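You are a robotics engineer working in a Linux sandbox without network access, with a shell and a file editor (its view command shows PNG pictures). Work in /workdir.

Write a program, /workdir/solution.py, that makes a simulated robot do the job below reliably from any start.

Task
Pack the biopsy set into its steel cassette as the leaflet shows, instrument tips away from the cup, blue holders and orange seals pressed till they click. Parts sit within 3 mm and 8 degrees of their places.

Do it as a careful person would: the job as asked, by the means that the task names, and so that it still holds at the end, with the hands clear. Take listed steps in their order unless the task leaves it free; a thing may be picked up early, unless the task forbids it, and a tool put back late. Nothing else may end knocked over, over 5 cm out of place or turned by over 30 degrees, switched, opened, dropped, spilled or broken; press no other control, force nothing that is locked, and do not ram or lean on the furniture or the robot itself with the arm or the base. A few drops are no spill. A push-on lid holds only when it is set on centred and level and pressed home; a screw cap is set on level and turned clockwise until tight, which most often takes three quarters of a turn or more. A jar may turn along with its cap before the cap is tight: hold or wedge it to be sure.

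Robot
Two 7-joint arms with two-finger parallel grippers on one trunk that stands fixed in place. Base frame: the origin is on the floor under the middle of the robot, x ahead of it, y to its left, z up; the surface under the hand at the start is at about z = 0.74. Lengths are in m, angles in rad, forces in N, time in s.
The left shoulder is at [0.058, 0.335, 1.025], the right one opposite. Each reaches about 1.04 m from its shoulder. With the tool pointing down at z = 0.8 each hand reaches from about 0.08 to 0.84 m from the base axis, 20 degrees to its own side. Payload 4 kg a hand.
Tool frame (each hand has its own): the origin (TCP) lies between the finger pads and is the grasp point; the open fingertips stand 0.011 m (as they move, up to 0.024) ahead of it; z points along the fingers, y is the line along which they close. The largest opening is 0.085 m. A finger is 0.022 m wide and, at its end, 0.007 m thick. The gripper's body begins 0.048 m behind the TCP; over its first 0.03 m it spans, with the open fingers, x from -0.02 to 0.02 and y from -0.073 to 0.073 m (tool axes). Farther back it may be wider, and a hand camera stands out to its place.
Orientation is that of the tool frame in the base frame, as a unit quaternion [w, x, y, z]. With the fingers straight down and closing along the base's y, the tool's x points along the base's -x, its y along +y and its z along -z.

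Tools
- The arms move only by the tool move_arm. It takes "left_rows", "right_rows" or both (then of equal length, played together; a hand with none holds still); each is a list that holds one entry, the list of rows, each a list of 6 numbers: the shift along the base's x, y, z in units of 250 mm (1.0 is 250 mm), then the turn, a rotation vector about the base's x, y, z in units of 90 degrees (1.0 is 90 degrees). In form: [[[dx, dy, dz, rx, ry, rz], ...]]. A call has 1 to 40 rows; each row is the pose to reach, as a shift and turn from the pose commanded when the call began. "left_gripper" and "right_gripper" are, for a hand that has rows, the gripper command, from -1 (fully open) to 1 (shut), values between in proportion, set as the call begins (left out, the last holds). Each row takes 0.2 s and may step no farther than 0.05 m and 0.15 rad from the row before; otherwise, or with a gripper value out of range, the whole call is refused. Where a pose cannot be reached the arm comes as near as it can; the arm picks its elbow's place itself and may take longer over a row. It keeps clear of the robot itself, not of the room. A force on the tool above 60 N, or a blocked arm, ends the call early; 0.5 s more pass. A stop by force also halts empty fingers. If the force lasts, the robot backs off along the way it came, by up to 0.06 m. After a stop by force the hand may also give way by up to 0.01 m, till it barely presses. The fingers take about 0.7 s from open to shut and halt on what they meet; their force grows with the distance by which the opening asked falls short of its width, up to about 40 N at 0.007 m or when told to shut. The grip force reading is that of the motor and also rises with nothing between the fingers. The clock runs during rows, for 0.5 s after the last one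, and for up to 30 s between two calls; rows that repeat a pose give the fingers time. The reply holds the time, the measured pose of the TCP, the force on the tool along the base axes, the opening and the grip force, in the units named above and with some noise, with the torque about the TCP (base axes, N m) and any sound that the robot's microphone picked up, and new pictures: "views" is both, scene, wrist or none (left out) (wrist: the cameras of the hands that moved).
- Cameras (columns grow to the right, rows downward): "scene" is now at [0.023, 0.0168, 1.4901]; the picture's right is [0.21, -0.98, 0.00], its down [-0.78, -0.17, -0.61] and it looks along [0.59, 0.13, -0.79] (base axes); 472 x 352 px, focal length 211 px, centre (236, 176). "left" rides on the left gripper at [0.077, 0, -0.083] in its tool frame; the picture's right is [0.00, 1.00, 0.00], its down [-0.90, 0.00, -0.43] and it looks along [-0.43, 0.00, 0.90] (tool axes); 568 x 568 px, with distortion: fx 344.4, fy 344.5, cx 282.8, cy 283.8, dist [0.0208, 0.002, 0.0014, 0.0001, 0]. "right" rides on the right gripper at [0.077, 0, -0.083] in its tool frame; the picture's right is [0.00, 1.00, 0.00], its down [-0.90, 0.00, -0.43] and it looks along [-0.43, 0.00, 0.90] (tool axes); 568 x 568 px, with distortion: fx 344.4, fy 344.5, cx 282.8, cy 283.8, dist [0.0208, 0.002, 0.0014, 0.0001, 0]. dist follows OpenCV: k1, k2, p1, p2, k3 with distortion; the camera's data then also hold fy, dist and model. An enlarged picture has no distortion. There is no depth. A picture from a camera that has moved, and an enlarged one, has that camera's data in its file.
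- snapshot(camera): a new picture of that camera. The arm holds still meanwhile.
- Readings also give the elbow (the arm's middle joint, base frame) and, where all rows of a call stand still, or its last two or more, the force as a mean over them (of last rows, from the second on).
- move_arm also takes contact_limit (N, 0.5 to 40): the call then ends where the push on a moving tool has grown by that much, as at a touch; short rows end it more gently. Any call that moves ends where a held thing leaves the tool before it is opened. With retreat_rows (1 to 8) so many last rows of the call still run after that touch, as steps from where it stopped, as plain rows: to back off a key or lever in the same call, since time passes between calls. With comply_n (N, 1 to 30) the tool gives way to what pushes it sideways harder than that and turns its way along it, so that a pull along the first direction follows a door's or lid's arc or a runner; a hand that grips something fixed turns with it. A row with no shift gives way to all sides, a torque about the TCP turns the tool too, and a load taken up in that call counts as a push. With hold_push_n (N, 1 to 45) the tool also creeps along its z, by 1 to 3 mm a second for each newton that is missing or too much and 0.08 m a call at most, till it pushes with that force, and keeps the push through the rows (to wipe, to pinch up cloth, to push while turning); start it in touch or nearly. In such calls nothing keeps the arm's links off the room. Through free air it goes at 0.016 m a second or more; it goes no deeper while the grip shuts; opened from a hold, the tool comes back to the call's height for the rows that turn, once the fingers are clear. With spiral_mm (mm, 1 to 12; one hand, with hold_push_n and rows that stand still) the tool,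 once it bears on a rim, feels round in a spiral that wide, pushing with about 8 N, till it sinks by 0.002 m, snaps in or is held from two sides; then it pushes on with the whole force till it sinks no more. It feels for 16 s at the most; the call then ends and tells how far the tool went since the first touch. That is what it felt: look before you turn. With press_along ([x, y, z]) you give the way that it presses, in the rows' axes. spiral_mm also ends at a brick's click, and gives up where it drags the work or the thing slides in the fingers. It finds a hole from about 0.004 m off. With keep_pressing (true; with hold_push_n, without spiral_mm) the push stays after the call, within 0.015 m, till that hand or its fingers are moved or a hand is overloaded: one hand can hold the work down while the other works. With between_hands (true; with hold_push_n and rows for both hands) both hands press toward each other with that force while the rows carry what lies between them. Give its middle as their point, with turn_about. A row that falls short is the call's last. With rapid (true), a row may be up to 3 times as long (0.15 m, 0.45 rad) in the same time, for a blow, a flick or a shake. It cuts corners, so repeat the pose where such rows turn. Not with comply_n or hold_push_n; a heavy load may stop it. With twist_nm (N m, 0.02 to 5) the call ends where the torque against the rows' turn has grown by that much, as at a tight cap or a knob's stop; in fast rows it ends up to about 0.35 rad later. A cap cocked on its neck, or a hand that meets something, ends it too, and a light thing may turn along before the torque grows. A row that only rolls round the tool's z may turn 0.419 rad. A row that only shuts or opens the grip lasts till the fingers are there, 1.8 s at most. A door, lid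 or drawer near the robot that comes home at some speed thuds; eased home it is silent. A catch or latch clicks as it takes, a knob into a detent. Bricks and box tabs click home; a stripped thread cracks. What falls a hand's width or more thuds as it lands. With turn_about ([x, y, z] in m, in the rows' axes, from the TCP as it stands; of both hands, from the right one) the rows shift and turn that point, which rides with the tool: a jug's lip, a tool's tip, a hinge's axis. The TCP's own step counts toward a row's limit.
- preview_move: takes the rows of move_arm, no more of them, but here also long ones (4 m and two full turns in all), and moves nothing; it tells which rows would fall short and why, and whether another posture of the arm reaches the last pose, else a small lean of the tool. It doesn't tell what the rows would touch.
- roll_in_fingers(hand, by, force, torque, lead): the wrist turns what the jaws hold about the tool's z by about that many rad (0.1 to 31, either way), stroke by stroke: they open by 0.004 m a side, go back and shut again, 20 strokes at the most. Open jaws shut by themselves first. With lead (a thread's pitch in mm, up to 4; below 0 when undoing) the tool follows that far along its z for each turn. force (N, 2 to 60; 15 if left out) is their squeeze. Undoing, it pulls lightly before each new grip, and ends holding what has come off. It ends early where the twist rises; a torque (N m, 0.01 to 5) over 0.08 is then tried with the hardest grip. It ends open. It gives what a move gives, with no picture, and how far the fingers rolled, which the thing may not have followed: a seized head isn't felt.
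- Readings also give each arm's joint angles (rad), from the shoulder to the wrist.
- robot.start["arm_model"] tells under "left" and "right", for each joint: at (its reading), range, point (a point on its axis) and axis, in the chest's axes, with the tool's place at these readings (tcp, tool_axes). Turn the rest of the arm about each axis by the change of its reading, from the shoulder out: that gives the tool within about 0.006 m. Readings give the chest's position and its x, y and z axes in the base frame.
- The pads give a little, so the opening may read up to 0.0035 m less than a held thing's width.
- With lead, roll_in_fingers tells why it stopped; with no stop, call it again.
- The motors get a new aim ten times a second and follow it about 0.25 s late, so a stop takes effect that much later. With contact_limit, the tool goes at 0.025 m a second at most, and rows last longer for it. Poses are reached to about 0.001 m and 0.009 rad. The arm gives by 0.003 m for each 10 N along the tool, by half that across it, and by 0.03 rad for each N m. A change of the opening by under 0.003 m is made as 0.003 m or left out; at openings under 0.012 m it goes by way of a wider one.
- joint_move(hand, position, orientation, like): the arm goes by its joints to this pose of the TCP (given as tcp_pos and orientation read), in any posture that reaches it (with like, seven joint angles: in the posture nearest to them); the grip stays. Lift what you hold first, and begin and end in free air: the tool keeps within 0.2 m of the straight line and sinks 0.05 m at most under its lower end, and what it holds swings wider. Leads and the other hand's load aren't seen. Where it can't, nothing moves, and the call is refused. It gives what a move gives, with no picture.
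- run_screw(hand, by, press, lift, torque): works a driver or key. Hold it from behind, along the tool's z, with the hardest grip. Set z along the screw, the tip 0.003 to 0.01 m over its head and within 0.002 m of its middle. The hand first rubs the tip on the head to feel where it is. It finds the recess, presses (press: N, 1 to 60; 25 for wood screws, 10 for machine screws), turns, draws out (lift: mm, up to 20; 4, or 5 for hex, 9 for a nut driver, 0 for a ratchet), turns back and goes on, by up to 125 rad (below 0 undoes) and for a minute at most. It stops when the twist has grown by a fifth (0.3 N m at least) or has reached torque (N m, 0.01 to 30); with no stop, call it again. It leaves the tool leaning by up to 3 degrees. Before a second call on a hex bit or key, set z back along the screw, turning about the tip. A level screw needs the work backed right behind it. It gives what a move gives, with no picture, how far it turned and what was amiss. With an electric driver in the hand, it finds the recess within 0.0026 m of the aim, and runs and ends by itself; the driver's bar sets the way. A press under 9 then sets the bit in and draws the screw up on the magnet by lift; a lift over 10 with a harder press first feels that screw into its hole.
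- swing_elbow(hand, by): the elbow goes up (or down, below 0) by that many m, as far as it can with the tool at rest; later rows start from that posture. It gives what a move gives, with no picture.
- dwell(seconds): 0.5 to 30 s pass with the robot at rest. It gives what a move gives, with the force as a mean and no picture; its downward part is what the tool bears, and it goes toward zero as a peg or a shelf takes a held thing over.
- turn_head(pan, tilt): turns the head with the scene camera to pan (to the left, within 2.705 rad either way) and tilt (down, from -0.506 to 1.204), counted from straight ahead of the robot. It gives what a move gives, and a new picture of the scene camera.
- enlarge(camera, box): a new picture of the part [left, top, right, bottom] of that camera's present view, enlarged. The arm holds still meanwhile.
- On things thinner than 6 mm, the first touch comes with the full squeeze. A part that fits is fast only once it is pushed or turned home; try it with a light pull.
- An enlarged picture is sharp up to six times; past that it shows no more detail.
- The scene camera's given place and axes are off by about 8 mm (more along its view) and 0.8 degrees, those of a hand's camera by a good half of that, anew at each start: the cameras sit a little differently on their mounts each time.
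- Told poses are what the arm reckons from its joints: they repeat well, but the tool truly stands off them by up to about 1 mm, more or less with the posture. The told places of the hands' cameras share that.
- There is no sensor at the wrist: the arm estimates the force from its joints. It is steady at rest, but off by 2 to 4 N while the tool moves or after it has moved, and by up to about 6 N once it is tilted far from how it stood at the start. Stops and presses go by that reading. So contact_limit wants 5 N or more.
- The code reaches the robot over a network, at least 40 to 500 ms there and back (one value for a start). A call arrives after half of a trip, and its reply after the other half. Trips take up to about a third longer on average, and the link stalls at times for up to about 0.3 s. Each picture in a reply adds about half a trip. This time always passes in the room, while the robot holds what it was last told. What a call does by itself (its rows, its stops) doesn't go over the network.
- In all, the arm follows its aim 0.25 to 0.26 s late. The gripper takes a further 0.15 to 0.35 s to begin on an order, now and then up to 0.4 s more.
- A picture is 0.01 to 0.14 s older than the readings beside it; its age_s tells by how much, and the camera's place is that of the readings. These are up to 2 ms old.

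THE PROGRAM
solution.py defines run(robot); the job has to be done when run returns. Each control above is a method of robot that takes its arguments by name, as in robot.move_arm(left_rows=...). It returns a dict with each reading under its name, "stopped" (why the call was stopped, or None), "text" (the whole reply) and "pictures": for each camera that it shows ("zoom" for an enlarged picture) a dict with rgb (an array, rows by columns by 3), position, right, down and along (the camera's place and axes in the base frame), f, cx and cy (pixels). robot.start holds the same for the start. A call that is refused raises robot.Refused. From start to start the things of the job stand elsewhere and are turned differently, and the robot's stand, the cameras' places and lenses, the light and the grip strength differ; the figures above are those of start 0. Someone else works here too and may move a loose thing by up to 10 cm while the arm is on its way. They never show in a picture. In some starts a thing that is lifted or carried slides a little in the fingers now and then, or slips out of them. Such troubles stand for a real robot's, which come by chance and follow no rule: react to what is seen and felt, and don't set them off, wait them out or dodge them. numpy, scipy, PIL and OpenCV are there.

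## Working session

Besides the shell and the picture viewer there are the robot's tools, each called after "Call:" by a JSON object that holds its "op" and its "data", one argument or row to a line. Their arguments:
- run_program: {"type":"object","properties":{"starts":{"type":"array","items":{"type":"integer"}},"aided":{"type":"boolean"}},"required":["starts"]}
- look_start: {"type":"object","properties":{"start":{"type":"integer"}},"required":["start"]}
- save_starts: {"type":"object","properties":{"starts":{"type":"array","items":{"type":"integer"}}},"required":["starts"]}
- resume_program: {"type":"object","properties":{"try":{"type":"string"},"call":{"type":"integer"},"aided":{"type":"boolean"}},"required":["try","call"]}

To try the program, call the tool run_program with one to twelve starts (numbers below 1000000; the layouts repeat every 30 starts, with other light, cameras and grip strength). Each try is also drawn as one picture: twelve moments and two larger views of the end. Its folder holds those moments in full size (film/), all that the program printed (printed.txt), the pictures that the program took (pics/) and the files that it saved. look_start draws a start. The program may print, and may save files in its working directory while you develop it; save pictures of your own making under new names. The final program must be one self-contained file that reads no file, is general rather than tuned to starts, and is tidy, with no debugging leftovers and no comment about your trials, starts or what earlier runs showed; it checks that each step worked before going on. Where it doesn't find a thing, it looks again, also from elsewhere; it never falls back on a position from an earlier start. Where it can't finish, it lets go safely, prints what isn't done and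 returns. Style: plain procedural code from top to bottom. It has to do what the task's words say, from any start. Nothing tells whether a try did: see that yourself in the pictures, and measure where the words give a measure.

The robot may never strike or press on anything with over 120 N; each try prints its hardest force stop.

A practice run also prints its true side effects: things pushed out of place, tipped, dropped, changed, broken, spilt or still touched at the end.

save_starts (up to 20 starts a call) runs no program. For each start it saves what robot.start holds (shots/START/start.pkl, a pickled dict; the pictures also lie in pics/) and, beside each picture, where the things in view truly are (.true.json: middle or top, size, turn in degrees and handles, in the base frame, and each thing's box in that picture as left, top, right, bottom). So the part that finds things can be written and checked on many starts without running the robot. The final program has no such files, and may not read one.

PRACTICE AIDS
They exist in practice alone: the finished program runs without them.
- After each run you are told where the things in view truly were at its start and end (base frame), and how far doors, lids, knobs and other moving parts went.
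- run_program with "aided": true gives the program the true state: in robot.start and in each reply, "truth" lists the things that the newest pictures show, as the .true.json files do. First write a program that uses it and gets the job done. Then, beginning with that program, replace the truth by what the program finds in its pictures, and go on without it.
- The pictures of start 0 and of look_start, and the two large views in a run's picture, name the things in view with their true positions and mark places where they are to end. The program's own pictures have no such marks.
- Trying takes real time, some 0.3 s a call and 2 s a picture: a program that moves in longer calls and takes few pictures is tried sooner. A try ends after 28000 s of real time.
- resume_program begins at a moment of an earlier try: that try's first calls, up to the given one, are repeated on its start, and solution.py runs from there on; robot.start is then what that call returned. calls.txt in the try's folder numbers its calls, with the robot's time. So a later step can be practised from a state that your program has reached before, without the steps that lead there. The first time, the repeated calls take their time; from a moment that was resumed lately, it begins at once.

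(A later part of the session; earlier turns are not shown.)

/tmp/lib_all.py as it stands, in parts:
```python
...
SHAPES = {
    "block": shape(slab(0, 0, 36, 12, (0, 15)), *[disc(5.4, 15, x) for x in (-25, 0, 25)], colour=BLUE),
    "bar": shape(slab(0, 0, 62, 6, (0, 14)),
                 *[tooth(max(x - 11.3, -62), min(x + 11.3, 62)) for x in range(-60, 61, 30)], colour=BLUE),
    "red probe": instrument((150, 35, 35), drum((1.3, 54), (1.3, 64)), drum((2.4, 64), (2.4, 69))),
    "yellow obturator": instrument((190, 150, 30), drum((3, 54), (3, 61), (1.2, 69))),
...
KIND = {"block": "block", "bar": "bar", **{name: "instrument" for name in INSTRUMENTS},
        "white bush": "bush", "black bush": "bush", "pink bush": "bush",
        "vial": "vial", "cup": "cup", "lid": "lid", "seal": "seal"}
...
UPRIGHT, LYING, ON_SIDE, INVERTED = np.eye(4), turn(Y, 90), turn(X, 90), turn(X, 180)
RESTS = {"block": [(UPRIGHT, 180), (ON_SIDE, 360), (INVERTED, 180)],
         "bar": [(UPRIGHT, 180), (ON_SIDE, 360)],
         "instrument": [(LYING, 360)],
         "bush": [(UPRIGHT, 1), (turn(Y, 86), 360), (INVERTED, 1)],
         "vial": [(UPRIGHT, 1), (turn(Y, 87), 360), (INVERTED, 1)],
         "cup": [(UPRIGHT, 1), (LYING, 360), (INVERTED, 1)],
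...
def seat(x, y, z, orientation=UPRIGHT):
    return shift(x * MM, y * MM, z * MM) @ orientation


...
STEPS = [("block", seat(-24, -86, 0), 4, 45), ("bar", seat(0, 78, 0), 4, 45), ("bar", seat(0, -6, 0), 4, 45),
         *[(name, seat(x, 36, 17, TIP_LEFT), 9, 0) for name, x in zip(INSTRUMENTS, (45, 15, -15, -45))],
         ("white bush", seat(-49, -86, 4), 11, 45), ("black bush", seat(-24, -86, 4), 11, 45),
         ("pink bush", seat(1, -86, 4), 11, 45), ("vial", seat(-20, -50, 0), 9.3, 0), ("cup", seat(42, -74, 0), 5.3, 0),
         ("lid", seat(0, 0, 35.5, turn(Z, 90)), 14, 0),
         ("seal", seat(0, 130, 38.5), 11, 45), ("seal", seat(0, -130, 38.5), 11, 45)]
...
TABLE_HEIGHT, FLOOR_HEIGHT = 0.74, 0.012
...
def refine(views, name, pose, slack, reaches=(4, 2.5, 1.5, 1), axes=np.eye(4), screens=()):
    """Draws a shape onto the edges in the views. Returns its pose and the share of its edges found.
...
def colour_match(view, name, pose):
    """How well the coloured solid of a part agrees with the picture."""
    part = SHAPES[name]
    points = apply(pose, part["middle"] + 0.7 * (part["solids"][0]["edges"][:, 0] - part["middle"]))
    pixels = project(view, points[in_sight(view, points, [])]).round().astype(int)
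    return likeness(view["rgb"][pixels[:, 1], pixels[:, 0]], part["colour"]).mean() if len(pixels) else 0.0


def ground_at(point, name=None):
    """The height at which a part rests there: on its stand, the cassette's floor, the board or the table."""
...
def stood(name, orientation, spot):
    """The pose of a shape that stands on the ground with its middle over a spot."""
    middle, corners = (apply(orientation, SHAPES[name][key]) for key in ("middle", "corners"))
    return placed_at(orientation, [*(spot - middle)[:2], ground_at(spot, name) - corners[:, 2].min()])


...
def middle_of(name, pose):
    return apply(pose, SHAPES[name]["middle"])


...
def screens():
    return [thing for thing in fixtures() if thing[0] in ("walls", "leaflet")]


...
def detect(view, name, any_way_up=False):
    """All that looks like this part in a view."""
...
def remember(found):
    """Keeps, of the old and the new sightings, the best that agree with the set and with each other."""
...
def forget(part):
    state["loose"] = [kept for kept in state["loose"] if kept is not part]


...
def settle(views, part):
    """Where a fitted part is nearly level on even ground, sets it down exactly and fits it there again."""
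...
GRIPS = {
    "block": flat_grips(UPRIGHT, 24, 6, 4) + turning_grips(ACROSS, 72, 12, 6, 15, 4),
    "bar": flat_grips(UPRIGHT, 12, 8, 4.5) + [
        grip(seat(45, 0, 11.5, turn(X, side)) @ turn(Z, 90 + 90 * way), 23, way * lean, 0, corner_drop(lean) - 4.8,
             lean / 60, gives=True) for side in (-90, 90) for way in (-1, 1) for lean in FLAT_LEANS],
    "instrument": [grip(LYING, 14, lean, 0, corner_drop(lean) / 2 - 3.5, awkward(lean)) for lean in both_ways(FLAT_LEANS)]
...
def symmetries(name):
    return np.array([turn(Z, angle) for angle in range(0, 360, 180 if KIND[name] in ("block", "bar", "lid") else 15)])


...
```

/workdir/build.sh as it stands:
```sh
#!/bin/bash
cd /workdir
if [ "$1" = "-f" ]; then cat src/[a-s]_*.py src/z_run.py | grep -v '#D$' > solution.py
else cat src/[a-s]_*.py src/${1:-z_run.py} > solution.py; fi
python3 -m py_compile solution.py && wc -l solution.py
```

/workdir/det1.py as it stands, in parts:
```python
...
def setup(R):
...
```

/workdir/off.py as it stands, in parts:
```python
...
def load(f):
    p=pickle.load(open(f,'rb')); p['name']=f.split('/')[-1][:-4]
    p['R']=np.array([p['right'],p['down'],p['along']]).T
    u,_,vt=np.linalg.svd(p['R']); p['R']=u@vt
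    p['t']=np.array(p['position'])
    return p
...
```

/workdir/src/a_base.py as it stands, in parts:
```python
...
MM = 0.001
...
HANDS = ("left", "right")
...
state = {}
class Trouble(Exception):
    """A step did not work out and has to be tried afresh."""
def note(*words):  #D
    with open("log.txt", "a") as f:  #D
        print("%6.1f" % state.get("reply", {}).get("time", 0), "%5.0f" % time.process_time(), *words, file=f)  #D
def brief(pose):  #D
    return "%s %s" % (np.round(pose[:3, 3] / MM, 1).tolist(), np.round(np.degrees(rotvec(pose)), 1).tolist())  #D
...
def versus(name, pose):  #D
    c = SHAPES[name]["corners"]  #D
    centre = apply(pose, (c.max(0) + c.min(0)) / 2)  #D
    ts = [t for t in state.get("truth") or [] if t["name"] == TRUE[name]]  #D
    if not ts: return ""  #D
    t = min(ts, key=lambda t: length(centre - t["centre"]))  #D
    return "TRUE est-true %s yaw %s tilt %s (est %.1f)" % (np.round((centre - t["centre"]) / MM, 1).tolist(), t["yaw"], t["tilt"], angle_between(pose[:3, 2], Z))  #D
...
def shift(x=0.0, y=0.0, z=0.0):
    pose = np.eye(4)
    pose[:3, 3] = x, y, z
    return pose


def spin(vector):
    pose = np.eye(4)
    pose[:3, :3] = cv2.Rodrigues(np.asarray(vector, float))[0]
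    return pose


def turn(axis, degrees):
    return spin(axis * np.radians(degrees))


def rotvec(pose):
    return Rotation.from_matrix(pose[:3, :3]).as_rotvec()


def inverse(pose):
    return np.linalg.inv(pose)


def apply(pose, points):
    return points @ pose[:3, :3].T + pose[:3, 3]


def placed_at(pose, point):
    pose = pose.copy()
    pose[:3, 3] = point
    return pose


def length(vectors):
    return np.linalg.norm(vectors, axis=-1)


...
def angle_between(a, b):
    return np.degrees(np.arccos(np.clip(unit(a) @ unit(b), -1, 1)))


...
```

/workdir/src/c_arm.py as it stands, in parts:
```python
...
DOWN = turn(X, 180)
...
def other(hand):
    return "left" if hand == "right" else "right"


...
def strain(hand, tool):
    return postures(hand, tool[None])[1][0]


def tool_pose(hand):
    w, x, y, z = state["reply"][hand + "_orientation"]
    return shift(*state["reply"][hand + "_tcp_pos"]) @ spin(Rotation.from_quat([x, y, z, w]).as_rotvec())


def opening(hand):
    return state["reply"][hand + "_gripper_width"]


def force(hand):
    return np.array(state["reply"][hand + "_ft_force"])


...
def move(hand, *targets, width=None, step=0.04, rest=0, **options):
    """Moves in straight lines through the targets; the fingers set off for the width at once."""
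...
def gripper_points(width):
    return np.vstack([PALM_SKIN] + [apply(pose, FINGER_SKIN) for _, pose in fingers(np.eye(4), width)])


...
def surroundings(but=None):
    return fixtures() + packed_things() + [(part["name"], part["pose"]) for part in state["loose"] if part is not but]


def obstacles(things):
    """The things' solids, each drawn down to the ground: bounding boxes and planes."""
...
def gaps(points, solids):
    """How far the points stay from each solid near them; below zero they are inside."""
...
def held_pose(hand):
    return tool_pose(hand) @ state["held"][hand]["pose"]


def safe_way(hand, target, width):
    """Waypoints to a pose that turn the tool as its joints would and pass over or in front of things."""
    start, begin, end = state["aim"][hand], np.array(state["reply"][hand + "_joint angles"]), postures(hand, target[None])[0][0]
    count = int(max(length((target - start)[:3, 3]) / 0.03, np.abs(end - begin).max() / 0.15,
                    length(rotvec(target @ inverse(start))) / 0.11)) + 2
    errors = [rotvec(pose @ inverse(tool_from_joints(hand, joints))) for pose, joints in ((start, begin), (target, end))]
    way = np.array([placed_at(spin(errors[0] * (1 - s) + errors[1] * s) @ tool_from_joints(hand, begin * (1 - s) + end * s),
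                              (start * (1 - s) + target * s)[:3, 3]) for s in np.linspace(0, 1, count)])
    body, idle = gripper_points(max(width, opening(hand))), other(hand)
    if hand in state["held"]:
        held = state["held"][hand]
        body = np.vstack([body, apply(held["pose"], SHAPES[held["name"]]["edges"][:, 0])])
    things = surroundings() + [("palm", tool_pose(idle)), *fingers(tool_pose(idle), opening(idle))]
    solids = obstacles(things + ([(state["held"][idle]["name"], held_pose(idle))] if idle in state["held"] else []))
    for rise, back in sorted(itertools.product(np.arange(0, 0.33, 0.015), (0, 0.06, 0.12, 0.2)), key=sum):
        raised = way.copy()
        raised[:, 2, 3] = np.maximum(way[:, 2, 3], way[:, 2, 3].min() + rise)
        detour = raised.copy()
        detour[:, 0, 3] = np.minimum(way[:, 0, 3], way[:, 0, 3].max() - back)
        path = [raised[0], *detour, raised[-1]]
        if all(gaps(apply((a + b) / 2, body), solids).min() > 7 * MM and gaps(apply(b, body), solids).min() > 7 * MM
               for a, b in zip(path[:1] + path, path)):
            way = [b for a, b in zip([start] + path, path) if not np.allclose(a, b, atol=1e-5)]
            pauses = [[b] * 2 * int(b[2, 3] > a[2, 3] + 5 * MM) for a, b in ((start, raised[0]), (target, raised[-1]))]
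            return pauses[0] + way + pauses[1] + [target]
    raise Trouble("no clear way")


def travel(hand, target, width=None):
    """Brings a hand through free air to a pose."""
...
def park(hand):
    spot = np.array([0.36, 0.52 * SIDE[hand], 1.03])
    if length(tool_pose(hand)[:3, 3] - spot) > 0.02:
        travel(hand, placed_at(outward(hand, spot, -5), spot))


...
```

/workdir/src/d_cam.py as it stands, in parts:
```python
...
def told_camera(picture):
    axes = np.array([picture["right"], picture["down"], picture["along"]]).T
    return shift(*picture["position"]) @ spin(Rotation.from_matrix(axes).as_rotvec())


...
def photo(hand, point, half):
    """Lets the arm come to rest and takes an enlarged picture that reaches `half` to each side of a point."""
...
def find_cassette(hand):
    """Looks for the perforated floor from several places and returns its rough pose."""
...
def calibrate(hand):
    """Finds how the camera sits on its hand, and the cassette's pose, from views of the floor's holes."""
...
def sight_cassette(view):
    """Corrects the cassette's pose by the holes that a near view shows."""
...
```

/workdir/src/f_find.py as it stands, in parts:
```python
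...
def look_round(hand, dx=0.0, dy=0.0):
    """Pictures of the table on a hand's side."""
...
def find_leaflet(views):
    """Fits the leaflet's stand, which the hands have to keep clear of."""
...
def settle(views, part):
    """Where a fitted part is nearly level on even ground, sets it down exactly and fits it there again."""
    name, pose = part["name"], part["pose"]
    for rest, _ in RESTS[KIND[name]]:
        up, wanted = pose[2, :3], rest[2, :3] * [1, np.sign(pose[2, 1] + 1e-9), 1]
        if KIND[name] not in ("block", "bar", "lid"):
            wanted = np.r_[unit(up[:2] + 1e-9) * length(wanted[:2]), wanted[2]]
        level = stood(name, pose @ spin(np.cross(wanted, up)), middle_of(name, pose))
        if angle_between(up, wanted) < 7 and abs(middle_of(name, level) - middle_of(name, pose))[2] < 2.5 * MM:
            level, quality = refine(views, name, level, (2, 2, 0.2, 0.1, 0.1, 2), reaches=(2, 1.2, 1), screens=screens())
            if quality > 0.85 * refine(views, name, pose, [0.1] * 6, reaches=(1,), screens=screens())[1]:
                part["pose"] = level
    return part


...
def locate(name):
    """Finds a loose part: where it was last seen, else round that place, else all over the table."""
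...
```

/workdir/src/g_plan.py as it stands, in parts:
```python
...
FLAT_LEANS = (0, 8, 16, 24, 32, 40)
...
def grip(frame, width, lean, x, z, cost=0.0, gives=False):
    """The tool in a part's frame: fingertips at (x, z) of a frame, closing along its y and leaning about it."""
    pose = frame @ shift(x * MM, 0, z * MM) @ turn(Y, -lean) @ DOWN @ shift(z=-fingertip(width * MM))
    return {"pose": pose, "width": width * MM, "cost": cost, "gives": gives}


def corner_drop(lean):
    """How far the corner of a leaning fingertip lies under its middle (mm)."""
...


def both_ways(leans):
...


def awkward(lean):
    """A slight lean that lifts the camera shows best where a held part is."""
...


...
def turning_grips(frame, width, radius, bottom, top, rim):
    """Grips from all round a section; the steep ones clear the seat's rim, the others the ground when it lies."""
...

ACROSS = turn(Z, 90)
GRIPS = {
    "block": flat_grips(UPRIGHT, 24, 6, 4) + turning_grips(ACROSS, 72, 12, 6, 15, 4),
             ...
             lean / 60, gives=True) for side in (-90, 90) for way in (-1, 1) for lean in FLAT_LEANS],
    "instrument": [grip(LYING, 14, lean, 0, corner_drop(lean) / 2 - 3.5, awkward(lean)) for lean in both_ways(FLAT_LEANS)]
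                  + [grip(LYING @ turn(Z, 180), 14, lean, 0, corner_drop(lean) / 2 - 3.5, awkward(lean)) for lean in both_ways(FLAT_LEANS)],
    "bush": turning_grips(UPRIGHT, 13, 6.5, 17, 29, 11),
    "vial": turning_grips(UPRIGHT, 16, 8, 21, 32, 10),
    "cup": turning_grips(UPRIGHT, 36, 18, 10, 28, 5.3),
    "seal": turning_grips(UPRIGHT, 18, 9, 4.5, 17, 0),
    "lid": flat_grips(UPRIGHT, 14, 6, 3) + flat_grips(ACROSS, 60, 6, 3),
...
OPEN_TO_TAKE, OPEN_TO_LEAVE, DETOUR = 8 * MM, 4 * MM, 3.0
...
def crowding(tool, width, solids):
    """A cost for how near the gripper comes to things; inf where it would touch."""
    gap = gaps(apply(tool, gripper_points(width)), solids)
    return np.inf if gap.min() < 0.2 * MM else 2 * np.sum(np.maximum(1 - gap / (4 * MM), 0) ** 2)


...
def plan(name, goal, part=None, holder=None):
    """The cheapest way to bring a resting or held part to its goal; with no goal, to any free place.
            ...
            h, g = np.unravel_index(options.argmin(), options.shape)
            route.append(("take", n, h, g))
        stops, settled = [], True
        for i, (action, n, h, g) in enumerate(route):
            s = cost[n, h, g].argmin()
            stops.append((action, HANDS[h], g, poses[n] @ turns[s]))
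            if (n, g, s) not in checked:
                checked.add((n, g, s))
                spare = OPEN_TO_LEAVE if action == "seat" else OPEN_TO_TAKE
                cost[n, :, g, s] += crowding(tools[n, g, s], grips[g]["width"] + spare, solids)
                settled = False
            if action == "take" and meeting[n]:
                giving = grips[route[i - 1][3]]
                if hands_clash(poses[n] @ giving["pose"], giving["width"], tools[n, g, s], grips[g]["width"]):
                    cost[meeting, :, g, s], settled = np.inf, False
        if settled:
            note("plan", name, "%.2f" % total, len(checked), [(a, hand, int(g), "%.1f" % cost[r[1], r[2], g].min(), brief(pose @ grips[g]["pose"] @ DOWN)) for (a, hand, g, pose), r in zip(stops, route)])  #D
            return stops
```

```bash
cd /workdir; python3 - <<'E'
p='/workdir/src/g_plan.py'; s=open(p).read()
s=s.replace('''ACROSS = turn(Z, 90)
''','''def round_grips(radius, bottom, top, rim):
    """The same for a round part, and grips on its two ends for when it lies hard by something."""
    ends = [grip(seat(0, 0, top / 2, ON_SIDE), top, 0, x, -3.5, 1.5) for x in (-6, 0, 6)]
    return turning_grips(UPRIGHT, 2 * radius, radius, bottom, top, rim) + ends


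ACROSS = turn(Z, 90)
''')
s=s.replace('''    "instrument": [grip(LYING, 14, lean, 0, corner_drop(lean) / 2 - 3.5, awkward(lean)) for lean in both_ways(FLAT_LEANS)]
                  + [grip(LYING @ turn(Z, 180), 14, lean, 0, corner_drop(lean) / 2 - 3.5, awkward(lean)) for lean in both_ways(FLAT_LEANS)],
    "bush": turning_grips(UPRIGHT, 13, 6.5, 17, 29, 11),
    "vial": turning_grips(UPRIGHT, 16, 8, 21, 32, 10),
    "cup": turning_grips(UPRIGHT, 36, 18, 10, 28, 5.3),
    "seal": turning_grips(UPRIGHT, 18, 9, 4.5, 17, 0),''','''    "instrument": [grip(LYING @ turn(Z, way), 14, lean, 0, corner_drop(lean) / 2 - 3.5, awkward(lean))
                   for way in (0, 180) for lean in both_ways(FLAT_LEANS)],
    "bush": round_grips(6.5, 17, 29, 11),
    "vial": round_grips(8, 21, 32, 10),
    "cup": round_grips(18, 10, 28, 5.3),
    "seal": round_grips(9, 4.5, 17, 0),''')
s=s.replace('spare = OPEN_TO_LEAVE if action == "seat" else OPEN_TO_TAKE','spare = OPEN_TO_LEAVE / 2 if action == "seat" else OPEN_TO_TAKE')
s=s.replace('[(a, hand, int(g), "%.1f" % cost[r[1], r[2], g].min(), brief(pose @ grips[g]["pose"] @ DOWN)) for (a, hand, g, pose), r in zip(stops, route)])','*["| %s %s g%d %.1f %s" % (a, hand, g, cost[r[1], r[2], g].min(), np.round(np.r_[(pose @ grips[g]["pose"])[:3, 3] / MM, np.degrees(rotvec(pose @ grips[g]["pose"] @ DOWN))]).astype(int).tolist()) for (a, hand, g, pose), r in zip(stops, route)])')
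open(p,'w').write(s)
E
cat > plan1.py <<'E'
from det1 import *
import os
def stock(s):
    R='011_start%d'%s; f='/tmp/stock%d.pkl'%s
    if not os.path.exists(f):
        V=setup(R); state.update(loose=[],packed=[],refuted=[],held={})
        for v in V: remember([p for name in KIND for p in detect(v,name)])
        for p in state['loose']: settle(V,p)
        pickle.dump(state,open(f,'wb'))
    state.update(pickle.load(open(f,'rb')))
if __name__=='__main__':
  for s in map(int,sys.argv[1:]):
    stock(s)
    print(s,brief(state['board']),brief(inverse(state['board'])@state['leaflet']))
    for name,st,depth,push in STEPS:
        ps=[p for p in state['loose'] if p['name']==name]
        if ps:
            t0=time.time()
            try: plan(name,state['cassette']@st,ps[0])
            except Trouble as e: print('FAIL',name,e)
            if time.time()-t0>2: print('   %.1f s'%(time.time()-t0))
            forget(ps[0])
        state['packed'].append((name,st))
E
(python3 plan1.py 1 2 > /tmp/d1.txt 2>&1 &) ; python3 plan1.py 6 9 > /tmp/d2.txt 2>&1; sleep 8; cat /tmp/d1.txt /tmp/d2.txt | grep -v -e "plan \(purple\|green\|yellow\)" | sed 's/, /,/g'
```

```text
1 [585.9,0.9,740.0] [0.0,0.0,-0.2] [198.9,-23.1,-0.1] [0.0,-0.0,0.6]
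plan block 1.97 37 | take right g6 0.0 [694,-253,778,1,-8,0] | seat right g6 1.9 [638,-85,783,0,-8,0]
plan bar 5.38 41 | take left g11 1.8 [716,280,772,1,0,51] | meeting left g11 0.2 [539,22,902,-29,-8,29] | take right g7 0.1 [508,-27,896,62,1,19] | seat right g7 0.3 [660,79,784,0,-16,0]
plan bar 7.42 85 | take left g13 3.8 [414,288,773,-22,3,72] | meeting left g13 0.3 [544,26,904,-33,7,25] | take right g7 0.1 [508,-27,896,62,1,19] | seat right g7 0.3 [659,-5,784,0,-16,0]
plan red probe 1.69 91 | take right g17 0.1 [505,198,785,15,-7,-1] | seat right g17 1.6 [621,34,790,6,-6,90]
plan white bush 0.11 11 | take right g12 0.0 [634,-268,787,-1,-8,0] | seat right g12 0.1 [613,-85,796,0,-8,0]
plan black bush 7.74 115 | take right g18 2.8 [702,-321,767,12,16,-77] | place right g18 1.8 [665,-250,779,54,-54,78] | take right g12 0.1 [662,-228,788,-2,-8,-30] | seat right g12 0.0 [639,-86,796,1,-8,15]
plan pink bush 0.14 13 | take right g12 0.1 [387,14,779,0,-8,0] | seat right g12 0.0 [664,-86,796,1,-8,15]
plan vial 0.02 2 | take left g13 0.0 [467,-236,791,-7,-14,-60] | seat left g13 0.0 [640,-46,796,-4,-16,-30]
plan cup 0.12 19 | take right g12 0.0 [643,-189,779,0,-7,15] | seat right g12 0.1 [705,-74,785,1,-8,15]
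plan lid 0.10 2 | take left g18 0.1 [499,0,784,0,-15,0] | seat left g18 0.0 [661,1,814,0,-16,0]
plan seal 1.01 49 | take left g14 0.8 [532,-263,776,-17,-19,-88] | seat left g14 0.2 [662,139,818,-13,-22,-59]
FAIL seal no grip reaches it
2 [584.9,50.3,740.2] [0.0,0.0,-0.5] [209.3,53.3,-0.1] [-0.0,0.0,1.5]
plan block 1.98 36 | take right g6 0.1 [691,-206,778,-2,-8,0] | seat right g6 1.9 [637,-36,783,0,-8,0]
plan bar 4.75 41 | take left g30 0.8 [636,319,774,3,-1,100] | meeting left g30 0.2 [458,24,903,-31,0,-27] | take right g8 0.4 [494,-29,896,8,-87,142] | seat right g8 0.4 [656,128,785,0,-24,0]
FAIL bar no grip reaches it
plan red probe 1.69 93 | take right g17 0.1 [506,250,784,15,-7,-1] | seat right g17 1.6 [620,83,790,6,-6,89]
plan white bush 0.14 25 | take right g12 0.1 [606,-177,787,1,-7,30] | seat right g12 0.1 [612,-36,797,0,-8,0]
plan black bush 0.10 6 | take right g12 0.0 [567,-250,779,1,-7,15] | seat right g12 0.1 [637,-37,797,1,-8,14]
plan pink bush 0.17 16 | take right g12 0.1 [491,-279,781,4,-6,75] | seat right g12 0.1 [662,-37,797,1,-8,14]
plan vial 0.04 3 | take right g13 0.0 [748,-216,781,3,-16,15] | seat right g13 0.0 [640,-5,796,6,-15,44]
plan cup 0.50 20 | take right g13 0.1 [828,-270,773,0,-17,-1] | seat right g13 0.4 [700,-25,785,0,-16,0]
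plan lid 0.10 2 | take right g18 0.1 [497,49,782,-1,-15,0] | seat right g18 0.0 [660,50,814,0,-16,0]
plan seal 0.55 87 | take left g11 0.3 [399,-73,767,0,1,-1] | seat left g11 0.2 [666,180,819,0,0,-15]
plan seal 1.59 167 | take right g12 1.5 [467,-330,765,-3,-1,-164] | seat right g12 0.1 [661,-83,818,3,-8,44]
6 [535.1,-99.2,740.4] [0.0,0.0,-0.4] [225.5,-29.4,-0.2] [-0.0,0.0,-5.3]
plan block 1.96 35 | take right g6 0.0 [643,-354,778,1,-8,0] | seat right g6 1.9 [587,-186,783,0,-8,0]
plan bar 5.13 52 | take left g12 1.6 [447,240,766,4,7,-64] | meeting left g12 0.1 [542,24,903,-31,0,27] | take right g7 0.1 [508,-27,896,62,1,19] | seat right g7 0.3 [609,-22,785,0,-16,0]
FAIL bar no grip reaches it
plan red probe 1.70 111 | take right g17 0.1 [456,103,785,0,-6,1] | seat right g17 1.6 [570,-67,790,6,-6,89]
plan white bush 0.12 4 | take right g12 0.1 [556,-323,787,-2,-8,-15] | seat right g12 0.1 [562,-185,797,0,-8,0]
plan black bush 0.09 2 | take right g12 0.0 [558,-363,787,1,-7,-1] | seat right g12 0.0 [587,-186,797,1,-8,15]
plan pink bush 0.08 5 | take right g12 0.0 [666,-458,780,0,-8,-15] | seat right g12 0.0 [612,-187,797,1,-8,15]
plan vial 0.10 4 | take right g13 0.0 [709,-219,780,-1,-20,-15] | seat right g13 0.1 [589,-148,796,-2,-16,-15]
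plan cup 0.20 16 | take right g12 0.1 [445,-496,771,-7,-6,-105] | seat right g12 0.1 [654,-175,785,1,-8,15]
plan lid 0.11 2 | take left g18 0.1 [447,-101,784,0,-15,0] | seat left g18 0.0 [610,-100,814,0,-16,0]
plan seal 1.37 164 | take right g11 1.1 [590,-470,765,0,-1,15] | seat right g11 0.2 [616,30,819,0,0,30]
plan seal 1.40 99 | take right g12 1.3 [344,-371,766,-12,-2,-162] | seat right g12 0.1 [612,-232,819,3,-8,45]
9 [634.8,-50.4,739.4] [0.0,0.0,0.4] [208.0,36.7,-0.1] [0.0,0.0,0.0]
plan block 1.96 25 | take right g6 0.0 [741,-305,777,1,-8,0] | seat right g6 1.9 [688,-136,782,0,-8,0]
plan bar 4.15 18 | take left g11 0.6 [544,298,765,0,0,-53] | meeting left g11 0.2 [539,22,902,-29,-8,29] | take right g7 0.1 [508,-27,896,62,1,19] | seat right g7 0.3 [708,28,784,0,-16,0]
plan bar 4.89 22 | take left g30 1.1 [670,216,773,1,-6,16] | meeting left g30 0.1 [452,0,903,-30,-8,2] | take right g6 0.4 [503,-27,896,-11,88,-152] | seat right g6 0.3 [712,-56,783,0,-8,0]
plan red probe 1.68 82 | take right g17 0.1 [557,150,783,15,-6,0] | seat right g17 1.6 [670,-17,789,6,-6,90]
plan white bush 0.11 12 | take right g12 0.0 [657,-275,786,0,-8,0] | seat right g12 0.1 [663,-136,796,0,-8,0]
plan black bush 7.26 77 | take right g17 2.5 [711,-374,766,29,27,-90] | place right g17 1.6 [731,-299,779,34,-44,69] | take right g12 0.1 [734,-278,788,-2,-8,-30] | seat right g12 0.0 [688,-137,796,1,-8,15]
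plan pink bush 0.09 12 | take right g12 0.0 [718,-253,785,0,-8,0] | seat right g12 0.0 [713,-137,796,1,-8,15]
plan vial 0.09 2 | take right g13 0.1 [585,-312,791,-7,-16,-45] | seat right g13 0.0 [689,-102,795,2,-16,15]
plan cup 0.32 10 | take right g12 0.0 [633,-375,772,1,-8,0] | seat right g12 0.3 [754,-124,784,1,-8,15]
plan lid 0.14 2 | take right g17 0.1 [549,-50,782,0,-7,0] | seat right g17 0.1 [712,-50,812,0,-8,0]
plan seal 5.16 211 | take right g12 1.5 [766,-398,765,-2,-7,-44] | place right g12 0.2 [514,-259,775,-3,-8,-45] | take left g13 0.4 [513,-256,775,-8,-15,-60] | seat left g13 0.1 [711,86,818,-8,-15,-59]
FAIL seal no grip reaches it
```

```bash
cd /workdir; cat > plan2.py <<'E'
from plan1 import *
s=int(sys.argv[1]); name=sys.argv[2]; stock(s)
for part in [p for p in state['loose'] if p['name']==name]:
    print(brief(part['pose']), brief(inverse(state['board'])@part['pose']), 'tilt',angle_between(part['pose'][:3,2],Z))
    things=surroundings(but=part); solids=obstacles(things); out=[]
    for gi,g in enumerate(GRIPS[KIND[name]]):
        for si,t in enumerate(symmetries(name)):
            tool=part['pose']@t@g['pose']; st=min(strain(h,tool) for h in HANDS)
            if st<np.inf and tool[2,2]<-0.3:
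                pts=apply(tool,gripper_points(g['width']+OPEN_TO_TAKE))
                w=min((gaps(pts,obstacles([th])).min(),th[0]) for th in things)
                out.append((-round(w[0]/MM,1),w[1],gi,si,round(st,1)))
    print(sorted(out)[:8])
E
python3 plan2.py 1 seal; python3 plan2.py 9 seal; python3 plan2.py 2 bar; python3 plan2.py 6 bar
```

```text
[532.3, -271.6, 747.7] [1.3, -1.3, 0.8] [-52.9, -272.7, 7.7] [1.3, -1.3, 1.0] tilt 1.8750622484510673
[(np.float64(-4.1), 'board', 11, 3, np.float64(0.0)), (np.float64(-4.1), 'board', 11, 15, np.float64(0.3)), (np.float64(-4.0), 'board', 11, 2, np.float64(0.0)), (np.float64(-4.0), 'board', 11, 14, np.float64(0.3)), (np.float64(-3.9), 'board', 11, 1, np.float64(0.0)), (np.float64(-3.9), 'board', 11, 4, np.float64(0.0)), (np.float64(-3.9), 'board', 11, 13, np.float64(0.8)), (np.float64(-3.9), 'board', 11, 16, np.float64(0.1))]
[835.0, -302.4, 737.7] [-1.3, -0.6, -2.4] [249.9, -302.7, -2.3] [-1.3, -0.6, -2.3] tilt 1.4123174679361599
[(np.float64(0.3), 'table', 8, 16, np.float64(0.9)), (np.float64(0.3), 'table', 14, 4, np.float64(0.9)), (np.float64(0.4), 'table', 6, 16, np.float64(0.1)), (np.float64(0.4), 'table', 7, 16, np.float64(0.3)), (np.float64(0.4), 'table', 9, 15, np.float64(1.2)), (np.float64(0.4), 'table', 13, 3, np.float64(0.9)), (np.float64(0.4), 'table', 15, 4, np.float64(0.3)), (np.float64(0.4), 'table', 16, 4, np.float64(0.1))]
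[768.9, -399.1, 737.1] [1.5, -0.2, 1.1] [131.7, -349.6, -2.3] [1.5, -0.2, 0.7] tilt 1.485586113248841
[(np.float64(-2.1), 'table', 11, 5, np.float64(1.3)), (np.float64(-2.1), 'table', 11, 6, np.float64(1.3)), (np.float64(-2.1), 'table', 11, 17, np.float64(1.3)), (np.float64(-2.1), 'table', 11, 18, np.float64(1.3)), (np.float64(-2.0), 'table', 11, 4, np.float64(1.3)), (np.float64(-2.0), 'table', 11, 16, np.float64(1.3)), (np.float64(-1.9), 'table', 11, 3, np.float64(1.2)), (np.float64(-1.9), 'table', 11, 7, np.float64(1.3))]
[928.9, -268.2, 736.3] [0.3, 0.2, 0.8] [292.6, -219.8, -3.2] [0.3, 0.2, 0.5] tilt 0.38090559518405914
[(np.float64(1.1), 'table', 6, 13, np.float64(0.4)), (np.float64(1.1), 'table', 6, 14, np.float64(0.6)), (np.float64(1.1), 'table', 7, 13, np.float64(1.7)), (np.float64(1.1), 'table', 7, 14, np.float64(2.0)), (np.float64(1.1), 'table', 15, 1, np.float64(0.7)), (np.float64(1.1), 'table', 15, 2, np.float64(1.5)), (np.float64(1.1), 'table', 16, 1, np.float64(0.3)), (np.float64(1.1), 'table', 16, 2, np.float64(0.5))]
[616.9, 362.2, 749.8] [60.6, 79.4, 71.8] [29.3, 312.2, 9.6] [60.3, 79.7, 72.2] tilt 91.0436104888463
[(np.float64(-1.9), 'board', 24, 1, np.float64(0.1)), (np.float64(-1.9), 'board', 30, 1, np.float64(0.1)), (np.float64(-1.8), 'board', 25, 1, np.float64(0.1)), (np.float64(-1.8), 'board', 26, 1, np.float64(0.1)), (np.float64(-1.8), 'board', 31, 1, np.float64(0.1)), (np.float64(-1.8), 'board', 32, 1, np.float64(0.1)), (np.float64(-1.7), 'board', 27, 1, np.float64(0.0)), (np.float64(-1.7), 'board', 33, 1, np.float64(0.1))]
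[498.2, 453.5, 745.0] [21.0, -114.2, -117.6] [-90.1, 402.5, 4.9] [21.4, -114.0, -117.3] tilt 88.3736997813574
[(np.float64(-0.1), 'table', 24, 1, np.float64(0.0)), (np.float64(-0.1), 'table', 25, 1, np.float64(0.0)), (np.float64(-0.1), 'table', 30, 1, np.float64(1.2)), (np.float64(-0.1), 'table', 31, 1, np.float64(1.4)), (np.float64(-0.0), 'table', 23, 1, np.float64(0.0)), (np.float64(-0.0), 'table', 26, 1, np.float64(0.0)), (np.float64(-0.0), 'table', 27, 1, np.float64(0.0)), (np.float64(-0.0), 'table', 28, 1, np.float64(1.9))]
[436.2, 288.4, 745.2] [78.9, -49.9, -49.7] [-101.7, 386.8, 4.8] [79.1, -49.6, -49.4] tilt 89.48579511429972
[(np.float64(-0.6), 'table', 12, 0, np.float64(0.0)), (np.float64(-0.6), 'table', 13, 0, np.float64(0.0)), (np.float64(-0.6), 'table', 14, 0, np.float64(0.0)), (np.float64(-0.6), 'table', 15, 0, np.float64(0.0)), (np.float64(-0.6), 'table', 18, 0, np.float64(0.1)), (np.float64(-0.6), 'table', 19, 0, np.float64(0.1)), (np.float64(-0.6), 'table', 20, 0, np.float64(0.1)), (np.float64(-0.6), 'table', 21, 0, np.float64(0.1))]
[666.5, 97.0, 752.9] [36.0, -106.5, -105.2] [130.0, 197.1, 12.5] [36.4, -106.3, -104.9] tilt 90.72304355366167
[(np.float64(0.5), 'board', 11, 0, np.float64(0.1)), (np.float64(0.5), 'board', 12, 0, np.float64(0.1)), (np.float64(0.5), 'board', 17, 0, np.float64(0.1)), (np.float64(0.5), 'board', 18, 0, np.float64(0.0)), (np.float64(0.5), 'board', 23, 1, np.float64(0.0)), (np.float64(0.5), 'board', 24, 1, np.float64(0.5)), (np.float64(0.5), 'board', 29, 1, np.float64(0.1)), (np.float64(0.5), 'board', 30, 1, np.float64(0.7))]
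```

```bash
cd /workdir; python3 - <<'E'
p='/workdir/src/g_plan.py'; s=open(p).read()
s=s.replace('''    """A cost for how near the gripper comes to things; inf where it would touch."""
    gap = gaps(apply(tool, gripper_points(width)), solids)
    return np.inf if gap.min() < 0.2 * MM else 2 * np.sum(np.maximum(1 - gap / (4 * MM), 0) ** 2)''','''    """A cost for how near the gripper comes to things; inf where it would run into one."""
    gap = gaps(apply(tool, gripper_points(width)), solids) / MM
    return np.inf if gap.min() < -1.2 else np.sum(2 * np.maximum(1 - gap / 4, 0) ** 2 + 10 * np.maximum(0.2 - gap, 0))''')
open(p,'w').write(s)
p='/workdir/src/f_find.py'; s=open(p).read()
s=s.replace('''                part["pose"] = level
    return part
''','''                return {**part, "pose": level}
    sunk = [ground_at(corner) - corner[2] for corner in apply(pose, SHAPES[name]["corners"])]
    return {**part, "pose": shift(z=max([depth for depth in sunk if depth < 3.5 * MM] + [0])) @ pose}
''')
open(p,'w').write(s)
p='/workdir/plan1.py'; s=open(p).read()
s=s.replace("for p in state['loose']: settle(V,p)","state['loose']=[settle(V,p) for p in state['loose']]")
open(p,'w').write(s)
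E
cat > src/h_hand.py <<'E'
# ---------------------------------------------------------------- handling parts

def line_up(hand, target):
    """Goes to a pose and trims the aim until the readings agree with it."""
    aim = target
    for _ in range(4):
        if not move(hand, aim, rest=2):
            raise Trouble("stopped while lining up")
        miss, tilt = (target - tool_pose(hand))[:3, 3], rotvec(target @ inverse(tool_pose(hand)))
        if length(miss[:2]) < 0.25 * MM and abs(miss[2]) < 0.6 * MM and length(tilt) < 0.004:
            return
        aim = placed_at(spin(0.8 * tilt) @ aim, aim[:3, 3] + 0.8 * miss)


def advance(hand, point, way=-Z):
    """Feels its way along a direction to the level of a point. Returns how far short of it the tool stays."""
    def short():
        return (point - tool_pose(hand)[:3, 3]) @ way

    move(hand, shift(*way * short()) @ state["aim"][hand], step=3 * MM, rest=1, contact_limit=6)
    return short()


def back_off(hand, distance, way=-Z):
    move(hand, shift(*-way * distance) @ tool_pose(hand), step=0.012)


def still_held(hand):
    """Notices a part that has left the fingers, and notes the ground below as the place to look for it."""
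    held = state["held"].get(hand)
    if held and opening(hand) < held["width"] - 6 * MM:
        pose = stood(held["name"], RESTS[KIND[held["name"]]][0][0], middle_of(held["name"], held_pose(hand)))
        del state["held"][hand]
        if not state["held"]:
            state["loose"].append({"name": held["name"], "pose": pose, "quality": 0.2})
        note("LOST", held["name"])  #D
    return hand in state["held"]


def take(hand, name, pose, number, way=-Z):
    """Takes a part with one of its grips, after a last look at it."""
    chosen = GRIPS[KIND[name]][number]
    width = chosen["width"] + OPEN_TO_TAKE
    travel(hand, shift(*-way * 0.045) @ pose @ chosen["pose"], width=width)
    return chosen, width


def last_look(hand, name, pose, slack, axes=np.eye(4)):
    """Fits a part once more, as the hand that is about to take it sees it."""
    view = photo(hand, middle_of(name, pose), max(0.6 * SHAPES[name]["size"], 0.035))
    seen, quality = refine([view], name, pose, slack, axes=axes, screens=screens())
    match = colour_match(view, name, seen)
    note("last look", name, "%.2f %.2f" % (quality, match), brief(seen @ inverse(pose) @ placed_at(np.eye(4), pose[:3, 3]) - shift(*pose[:3, 3]) + np.eye(4)), versus(name, seen))  #D
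    if quality < 0.3 or match < 0.1:
        raise Trouble("it is no longer there")
    return seen


def close_on(hand, name, pose, number, way):
    """Brings the open fingers round a part, shuts them and notes how it lies in them."""
    chosen = GRIPS[KIND[name]][number]
    tool = pose @ chosen["pose"]
    line_up(hand, shift(*-way * 0.022) @ tool)
    short = advance(hand, tool[:3, 3], way)
    if short < 2.5 * MM:
        if short > 0.8 * MM:
            back_off(hand, 0.5 * MM, way)
        before = tool_pose(hand)
        move(hand, width=0)
        if -5 * MM < opening(hand) - chosen["width"] < 1.5 * MM:
            off = inverse(before) @ tool
            in_hand = shift(off[0, 3], 0, off[2, 3]) @ spin(Y * rotvec(off)[1]) @ inverse(chosen["pose"])
            state["held"][hand] = {"name": name, "pose": in_hand, "grip": number, "width": chosen["width"]}
            return
        move(hand, width=chosen["width"] + OPEN_TO_TAKE)
    back_off(hand, 0.045, way)
    raise Trouble("the fingers missed it")


def pick(hand, part, pose, number):
    """Picks a resting part up; pose is the part's as the grip was planned for it."""
    name, chosen = part["name"], GRIPS[KIND[part["name"]]][number]
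    park(other(hand))
    travel(hand, shift(z=0.045) @ pose @ chosen["pose"], width=chosen["width"] + OPEN_TO_TAKE)
    seen = last_look(hand, name, part["pose"], (1.5, 1.5, 0.3, 0.3, 0.3, 1.5))
    close_on(hand, name, seen @ inverse(part["pose"]) @ pose, number, -Z)
    forget(part)
    move(hand, shift(z=0.03) @ state["aim"][hand], step=0.01)


def sight_held(hand):
    """Measures how a part lies in the fingers now."""
    if not still_held(hand):
        raise Trouble("it slipped out of the fingers")
    held, tool = state["held"][hand], tool_pose(hand)
    name = held["name"]
    view = photo(hand, middle_of(name, held_pose(hand)), max(0.6 * SHAPES[name]["size"], 0.028))
    pose, quality = refine([view], name, view["tool"] @ held["pose"], (1, 0.5, 2, 0.7, 3, 0.7), axes=view["tool"])
    note("in hand", name, "%.2f" % quality, brief(inverse(view["tool"]) @ pose @ inverse(held["pose"])), versus(name, pose))  #D
    if quality > 0.25:
        held["pose"] = inverse(view["tool"]) @ pose


def let_go(hand, way=-Z):
    held = state["held"].pop(hand)
    move(hand, width=held["width"] + OPEN_TO_LEAVE)
    back_off(hand, 0.045, way)


def hand_over(giver, pose, number, taken_as):
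    """Holds a part out in a pose and takes it with the other hand."""
    taker, name = other(giver), state["held"][giver]["name"]
    chosen = GRIPS[KIND[name]][number]
    park(taker)
    travel(giver, pose @ inverse(state["held"][giver]["pose"]))
    sight_held(giver)
    tool = held_pose(giver) @ inverse(pose) @ taken_as @ chosen["pose"]
    way = tool[:3, 2]
    travel(taker, shift(*-way * 0.05) @ tool, width=chosen["width"] + OPEN_TO_TAKE)
    seen = last_look(taker, name, tool @ inverse(chosen["pose"]), (1.2, 1.2, 1.2, 0.7, 0.7, 0.7))
    close_on(taker, name, seen, number, way)
    let_go(giver, tool_pose(giver)[:3, 2])
    park(giver)


def set_down(hand, pose):
    """Sets the held part on a free place."""
    name = state["held"][hand]["name"]
    travel(hand, shift(z=0.02) @ pose @ inverse(state["held"][hand]["pose"]))
    sight_held(hand)
    tool = pose @ inverse(state["held"][hand]["pose"])
    line_up(hand, shift(z=0.008) @ tool)
    advance(hand, tool[:3, 3] - 2 * MM * Z)
    back_off(hand, 0)
    state["loose"].append({"name": name, "pose": held_pose(hand), "quality": 0.9})
    let_go(hand)


def press(hand, level, push, clicks):
    """Pushes straight down, harder step by step, until a click or until the tool is at a level and bears."""
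    spot, heard, unloaded = tool_pose(hand)[:3, 3], state["clicks"], state["unloaded"]
    for _ in range(14):
        drift = (spot - tool_pose(hand)[:3, 3]) * [0.7, 0.7, 0]
        load = force(hand)[2] - unloaded
        if not move(hand, shift(*drift - Z * np.clip(0.4 * (push + 3 - load), 1, 4) * MM) @ state["aim"][hand], step=2 * MM, rest=1):
            break
        load = force(hand)[2] - unloaded
        if state["clicks"] > heard or load > push or (not clicks and load > 0.6 * push and tool_pose(hand)[2, 3] < level + 0.5 * MM):
            break
    back_off(hand, 0)
    return state["clicks"] > heard


def insert(hand, seat_in_cassette, turned, depth, push):
    """Puts the held part into its seat and presses it home if it is a push fit."""
    held = state["held"][hand]
    name = held["name"]
    travel(hand, shift(z=depth + 0.012) @ state["cassette"] @ seat_in_cassette @ turned @ inverse(held["pose"]))
    sight_held(hand)
    sight_cassette(photo(hand, (state["cassette"] @ seat_in_cassette)[:3, 3], 0.1))
    goal = state["cassette"] @ seat_in_cassette @ turned
    tool = goal @ inverse(held["pose"])
    line_up(hand, shift(z=depth + 0.003) @ tool)
    state["unloaded"], heard = force(hand)[2], state["clicks"]
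    short = advance(hand, tool[:3, 3] - MM * Z) - MM
    note("short %.1f" % (short / MM))  #D
    if short > depth - 1.2 * MM:
        move(hand, hold_push_n=9, spiral_mm=3, press_along=[0, 0, -1])
        state["aim"][hand] = tool_pose(hand)
    if push and state["clicks"] == heard:
        press(hand, tool[2, 3], push, KIND[name] != "bush")
    else:
        back_off(hand, 0)
    short = (tool_pose(hand) - tool)[2, 3]
    note("INSERTED", name, "short %.1f" % (short / MM), "clicks", state["clicks"] - heard)  #D
    if short > 2.5 * MM and state["clicks"] == heard:
        back_off(hand, depth + 0.012)
        raise Trouble("it does not go in")
    let_go(hand)
    view = photo(hand, middle_of(name, goal), max(0.6 * SHAPES[name]["size"], 0.035))
    seen, quality = refine([view], name, goal, (0.7, 0.7, 3, 2, 2, 2), screens=screens())
    note("CHECK", name, "%.2f" % quality, brief(placed_at(seen @ inverse(goal), (seen - goal)[:3, 3])), versus(name, goal))  #D


def pack(name, seat_in_cassette, depth, push):
    """Does one step of the leaflet; after a mishap it finds the part again and starts afresh."""
    for attempt in range(10):
        try:
            goal = state["cassette"] @ seat_in_cassette
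            holder = next((hand for hand in HANDS if still_held(hand)), None)
            part = None if holder else locate(name)
            stops = plan(name, goal, part, holder)
            for i, (action, hand, number, pose) in enumerate(stops):
                if action == "take" and i == 0:
                    pick(hand, part, pose, number)
                elif action == "meeting":
                    hand_over(hand, pose, *stops[i + 1][2:])
                elif action == "place":
                    set_down(hand, pose)
                    break
                elif action == "seat":
                    insert(hand, seat_in_cassette, inverse(goal) @ pose, depth * MM, push)
                    state["packed"].append((name, seat_in_cassette))
                    return True
        except (Trouble, state["robot"].Refused) as trouble:
            note("TROUBLE", name, trouble)  #D
            state["troubles"] = state.get("troubles", 0) + 1  #D
            if state["troubles"] > 5: return False  #D
    return False


E
python3 - <<'E'
p='/workdir/src/h_hand.py'; s=open(p).read()
i=s.index('def take('); j=s.index('def last_look')
s=s[:i]+s[j:]
s=s.replace('brief(seen @ inverse(pose) @ placed_at(np.eye(4), pose[:3, 3]) - shift(*pose[:3, 3]) + np.eye(4))','brief(placed_at(seen @ inverse(pose), middle_of(name, seen) - middle_of(name, pose)))')
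s=s.replace('held, tool = state["held"][hand], tool_pose(hand)\n','held = state["held"][hand]\n')
open(p,'w').write(s)
E
cat > src/z_run.py <<'E'
# ---------------------------------------------------------------- the job

def get_ready(robot):
    """Calibrates both hand cameras on the cassette and takes stock of the table."""
    state.update(robot=robot, reply=robot.start, lens=robot.start["pictures"], clicks=0,
                 held={}, loose=[], packed=[], refuted=[])
    state["aim"] = {hand: tool_pose(hand) for hand in HANDS}
    state["mount"] = {hand: inverse(tool_pose(hand)) @ told_camera(state["lens"][hand]) for hand in HANDS}
    state["skew"] = {hand: np.eye(4) for hand in HANDS}
    state["balance"] = {hand: np.ones(3, np.float32) for hand in HANDS}
    state["cassette"] = find_cassette("left")
    views = []
    for hand in HANDS:
        state["board"] = state["cassette"] @ shift(-0.08, 0, -FLOOR_HEIGHT)
        state["leaflet"] = state["board"] @ shift(0.19)
        park(other(hand))
        calibrate(hand)
        state["board"] = state["cassette"] @ shift(-0.08, 0, -FLOOR_HEIGHT)
        views += look_round(hand)
    state["board"] = refine(views, "board", state["board"], (2, 2, 0.3, 0.01, 0.01, 1), screens=screens())[0]
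    note("board", brief(state["board"]))  #D
    find_leaflet(views)
    remember([part for view in views for name in KIND for part in detect(view, name)])
    note("stock", "; ".join("%s %.2f %s" % (p["name"], p["quality"], np.round(middle_of(p["name"], p["pose"]) / MM).astype(int).tolist()) for p in state["loose"]))  #D


def run(robot):
    get_ready(robot)
    for step in STEPS:
        note("STEP", step[0])  #D
        if not pack(*step):
            print("Not done:", step[0])
            break
    for hand in HANDS:
        park(hand)
E
./build.sh
```

```text
1428 solution.py
```

Call:
{"op": "run_program", "data": {
  "starts": [1],
  "aided": true
}}

```text
start 1: the program ran to its end; ended at 629 s after 297 calls; force stops 0; side effects: set purple is still touched; picture: runs/012_start1/film.png
truly, at the start (base frame, m): ball probe middle [0.518, 0.204, 0.765], turned 180.0 degrees; blunt obturator middle [0.518, 0.272, 0.765], turned 180.0 degrees; tissue tamper middle [0.518, 0.17, 0.765], turned 180.0 degrees; depth gauge middle [0.517, 0.239, 0.765], turned -180.0 degrees; white guide bush middle [0.637, -0.269, 0.762], turned -70.0 degrees; black guide bush middle [0.698, -0.305, 0.746], turned 3.0 degrees; pink guide bush middle [0.388, 0.012, 0.754], turned 171.0 degrees; small steel cup middle [0.645, -0.189, 0.762], turned -73.0 degrees; steam indicator vial middle [0.469, -0.241, 0.764], turned 176.0 degrees; cassette lid middle [0.502, 0.0, 0.766], turned -90.0 degrees; notched silicone bar middle [0.407, 0.241, 0.752], turned 180.0 degrees; notched silicone bar middle [0.689, 0.246, 0.754], turned 140.0 degrees; silicone guide block middle [0.695, -0.255, 0.755], turned -90.0 degrees; tamper seal middle [0.834, -0.301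, 0.748], turned -116.0 degrees; tamper seal middle [0.531, -0.271, 0.756], turned -179.0 degrees; biopsy set board middle [0.585, 0.0, 0.755], turned -90.0 degrees
truly, at the end (base frame, m): ball probe middle [0.518, 0.205, 0.765], turned -180.0 degrees; blunt obturator middle [0.518, 0.273, 0.765], turned -180.0 degrees; tissue tamper middle [0.518, 0.171, 0.765], turned -180.0 degrees; depth gauge middle [0.364, -0.522, 1.006], turned 148.0 degrees; pink guide bush middle [0.388, 0.012, 0.754], turned 171.0 degrees; small steel cup middle [0.645, -0.189, 0.762], turned -73.0 degrees; steam indicator vial middle [0.469, -0.241, 0.764], turned 176.0 degrees; cassette lid middle [0.502, 0.0, 0.766], turned -90.0 degrees; notched silicone bar middle [0.665, -0.006, 0.765], turned 90.0 degrees; notched silicone bar middle [0.666, 0.063, 0.761], turned -90.0 degrees; silicone guide block middle [0.641, -0.086, 0.761], turned -90.0 degrees
Not done: purple gauge
```

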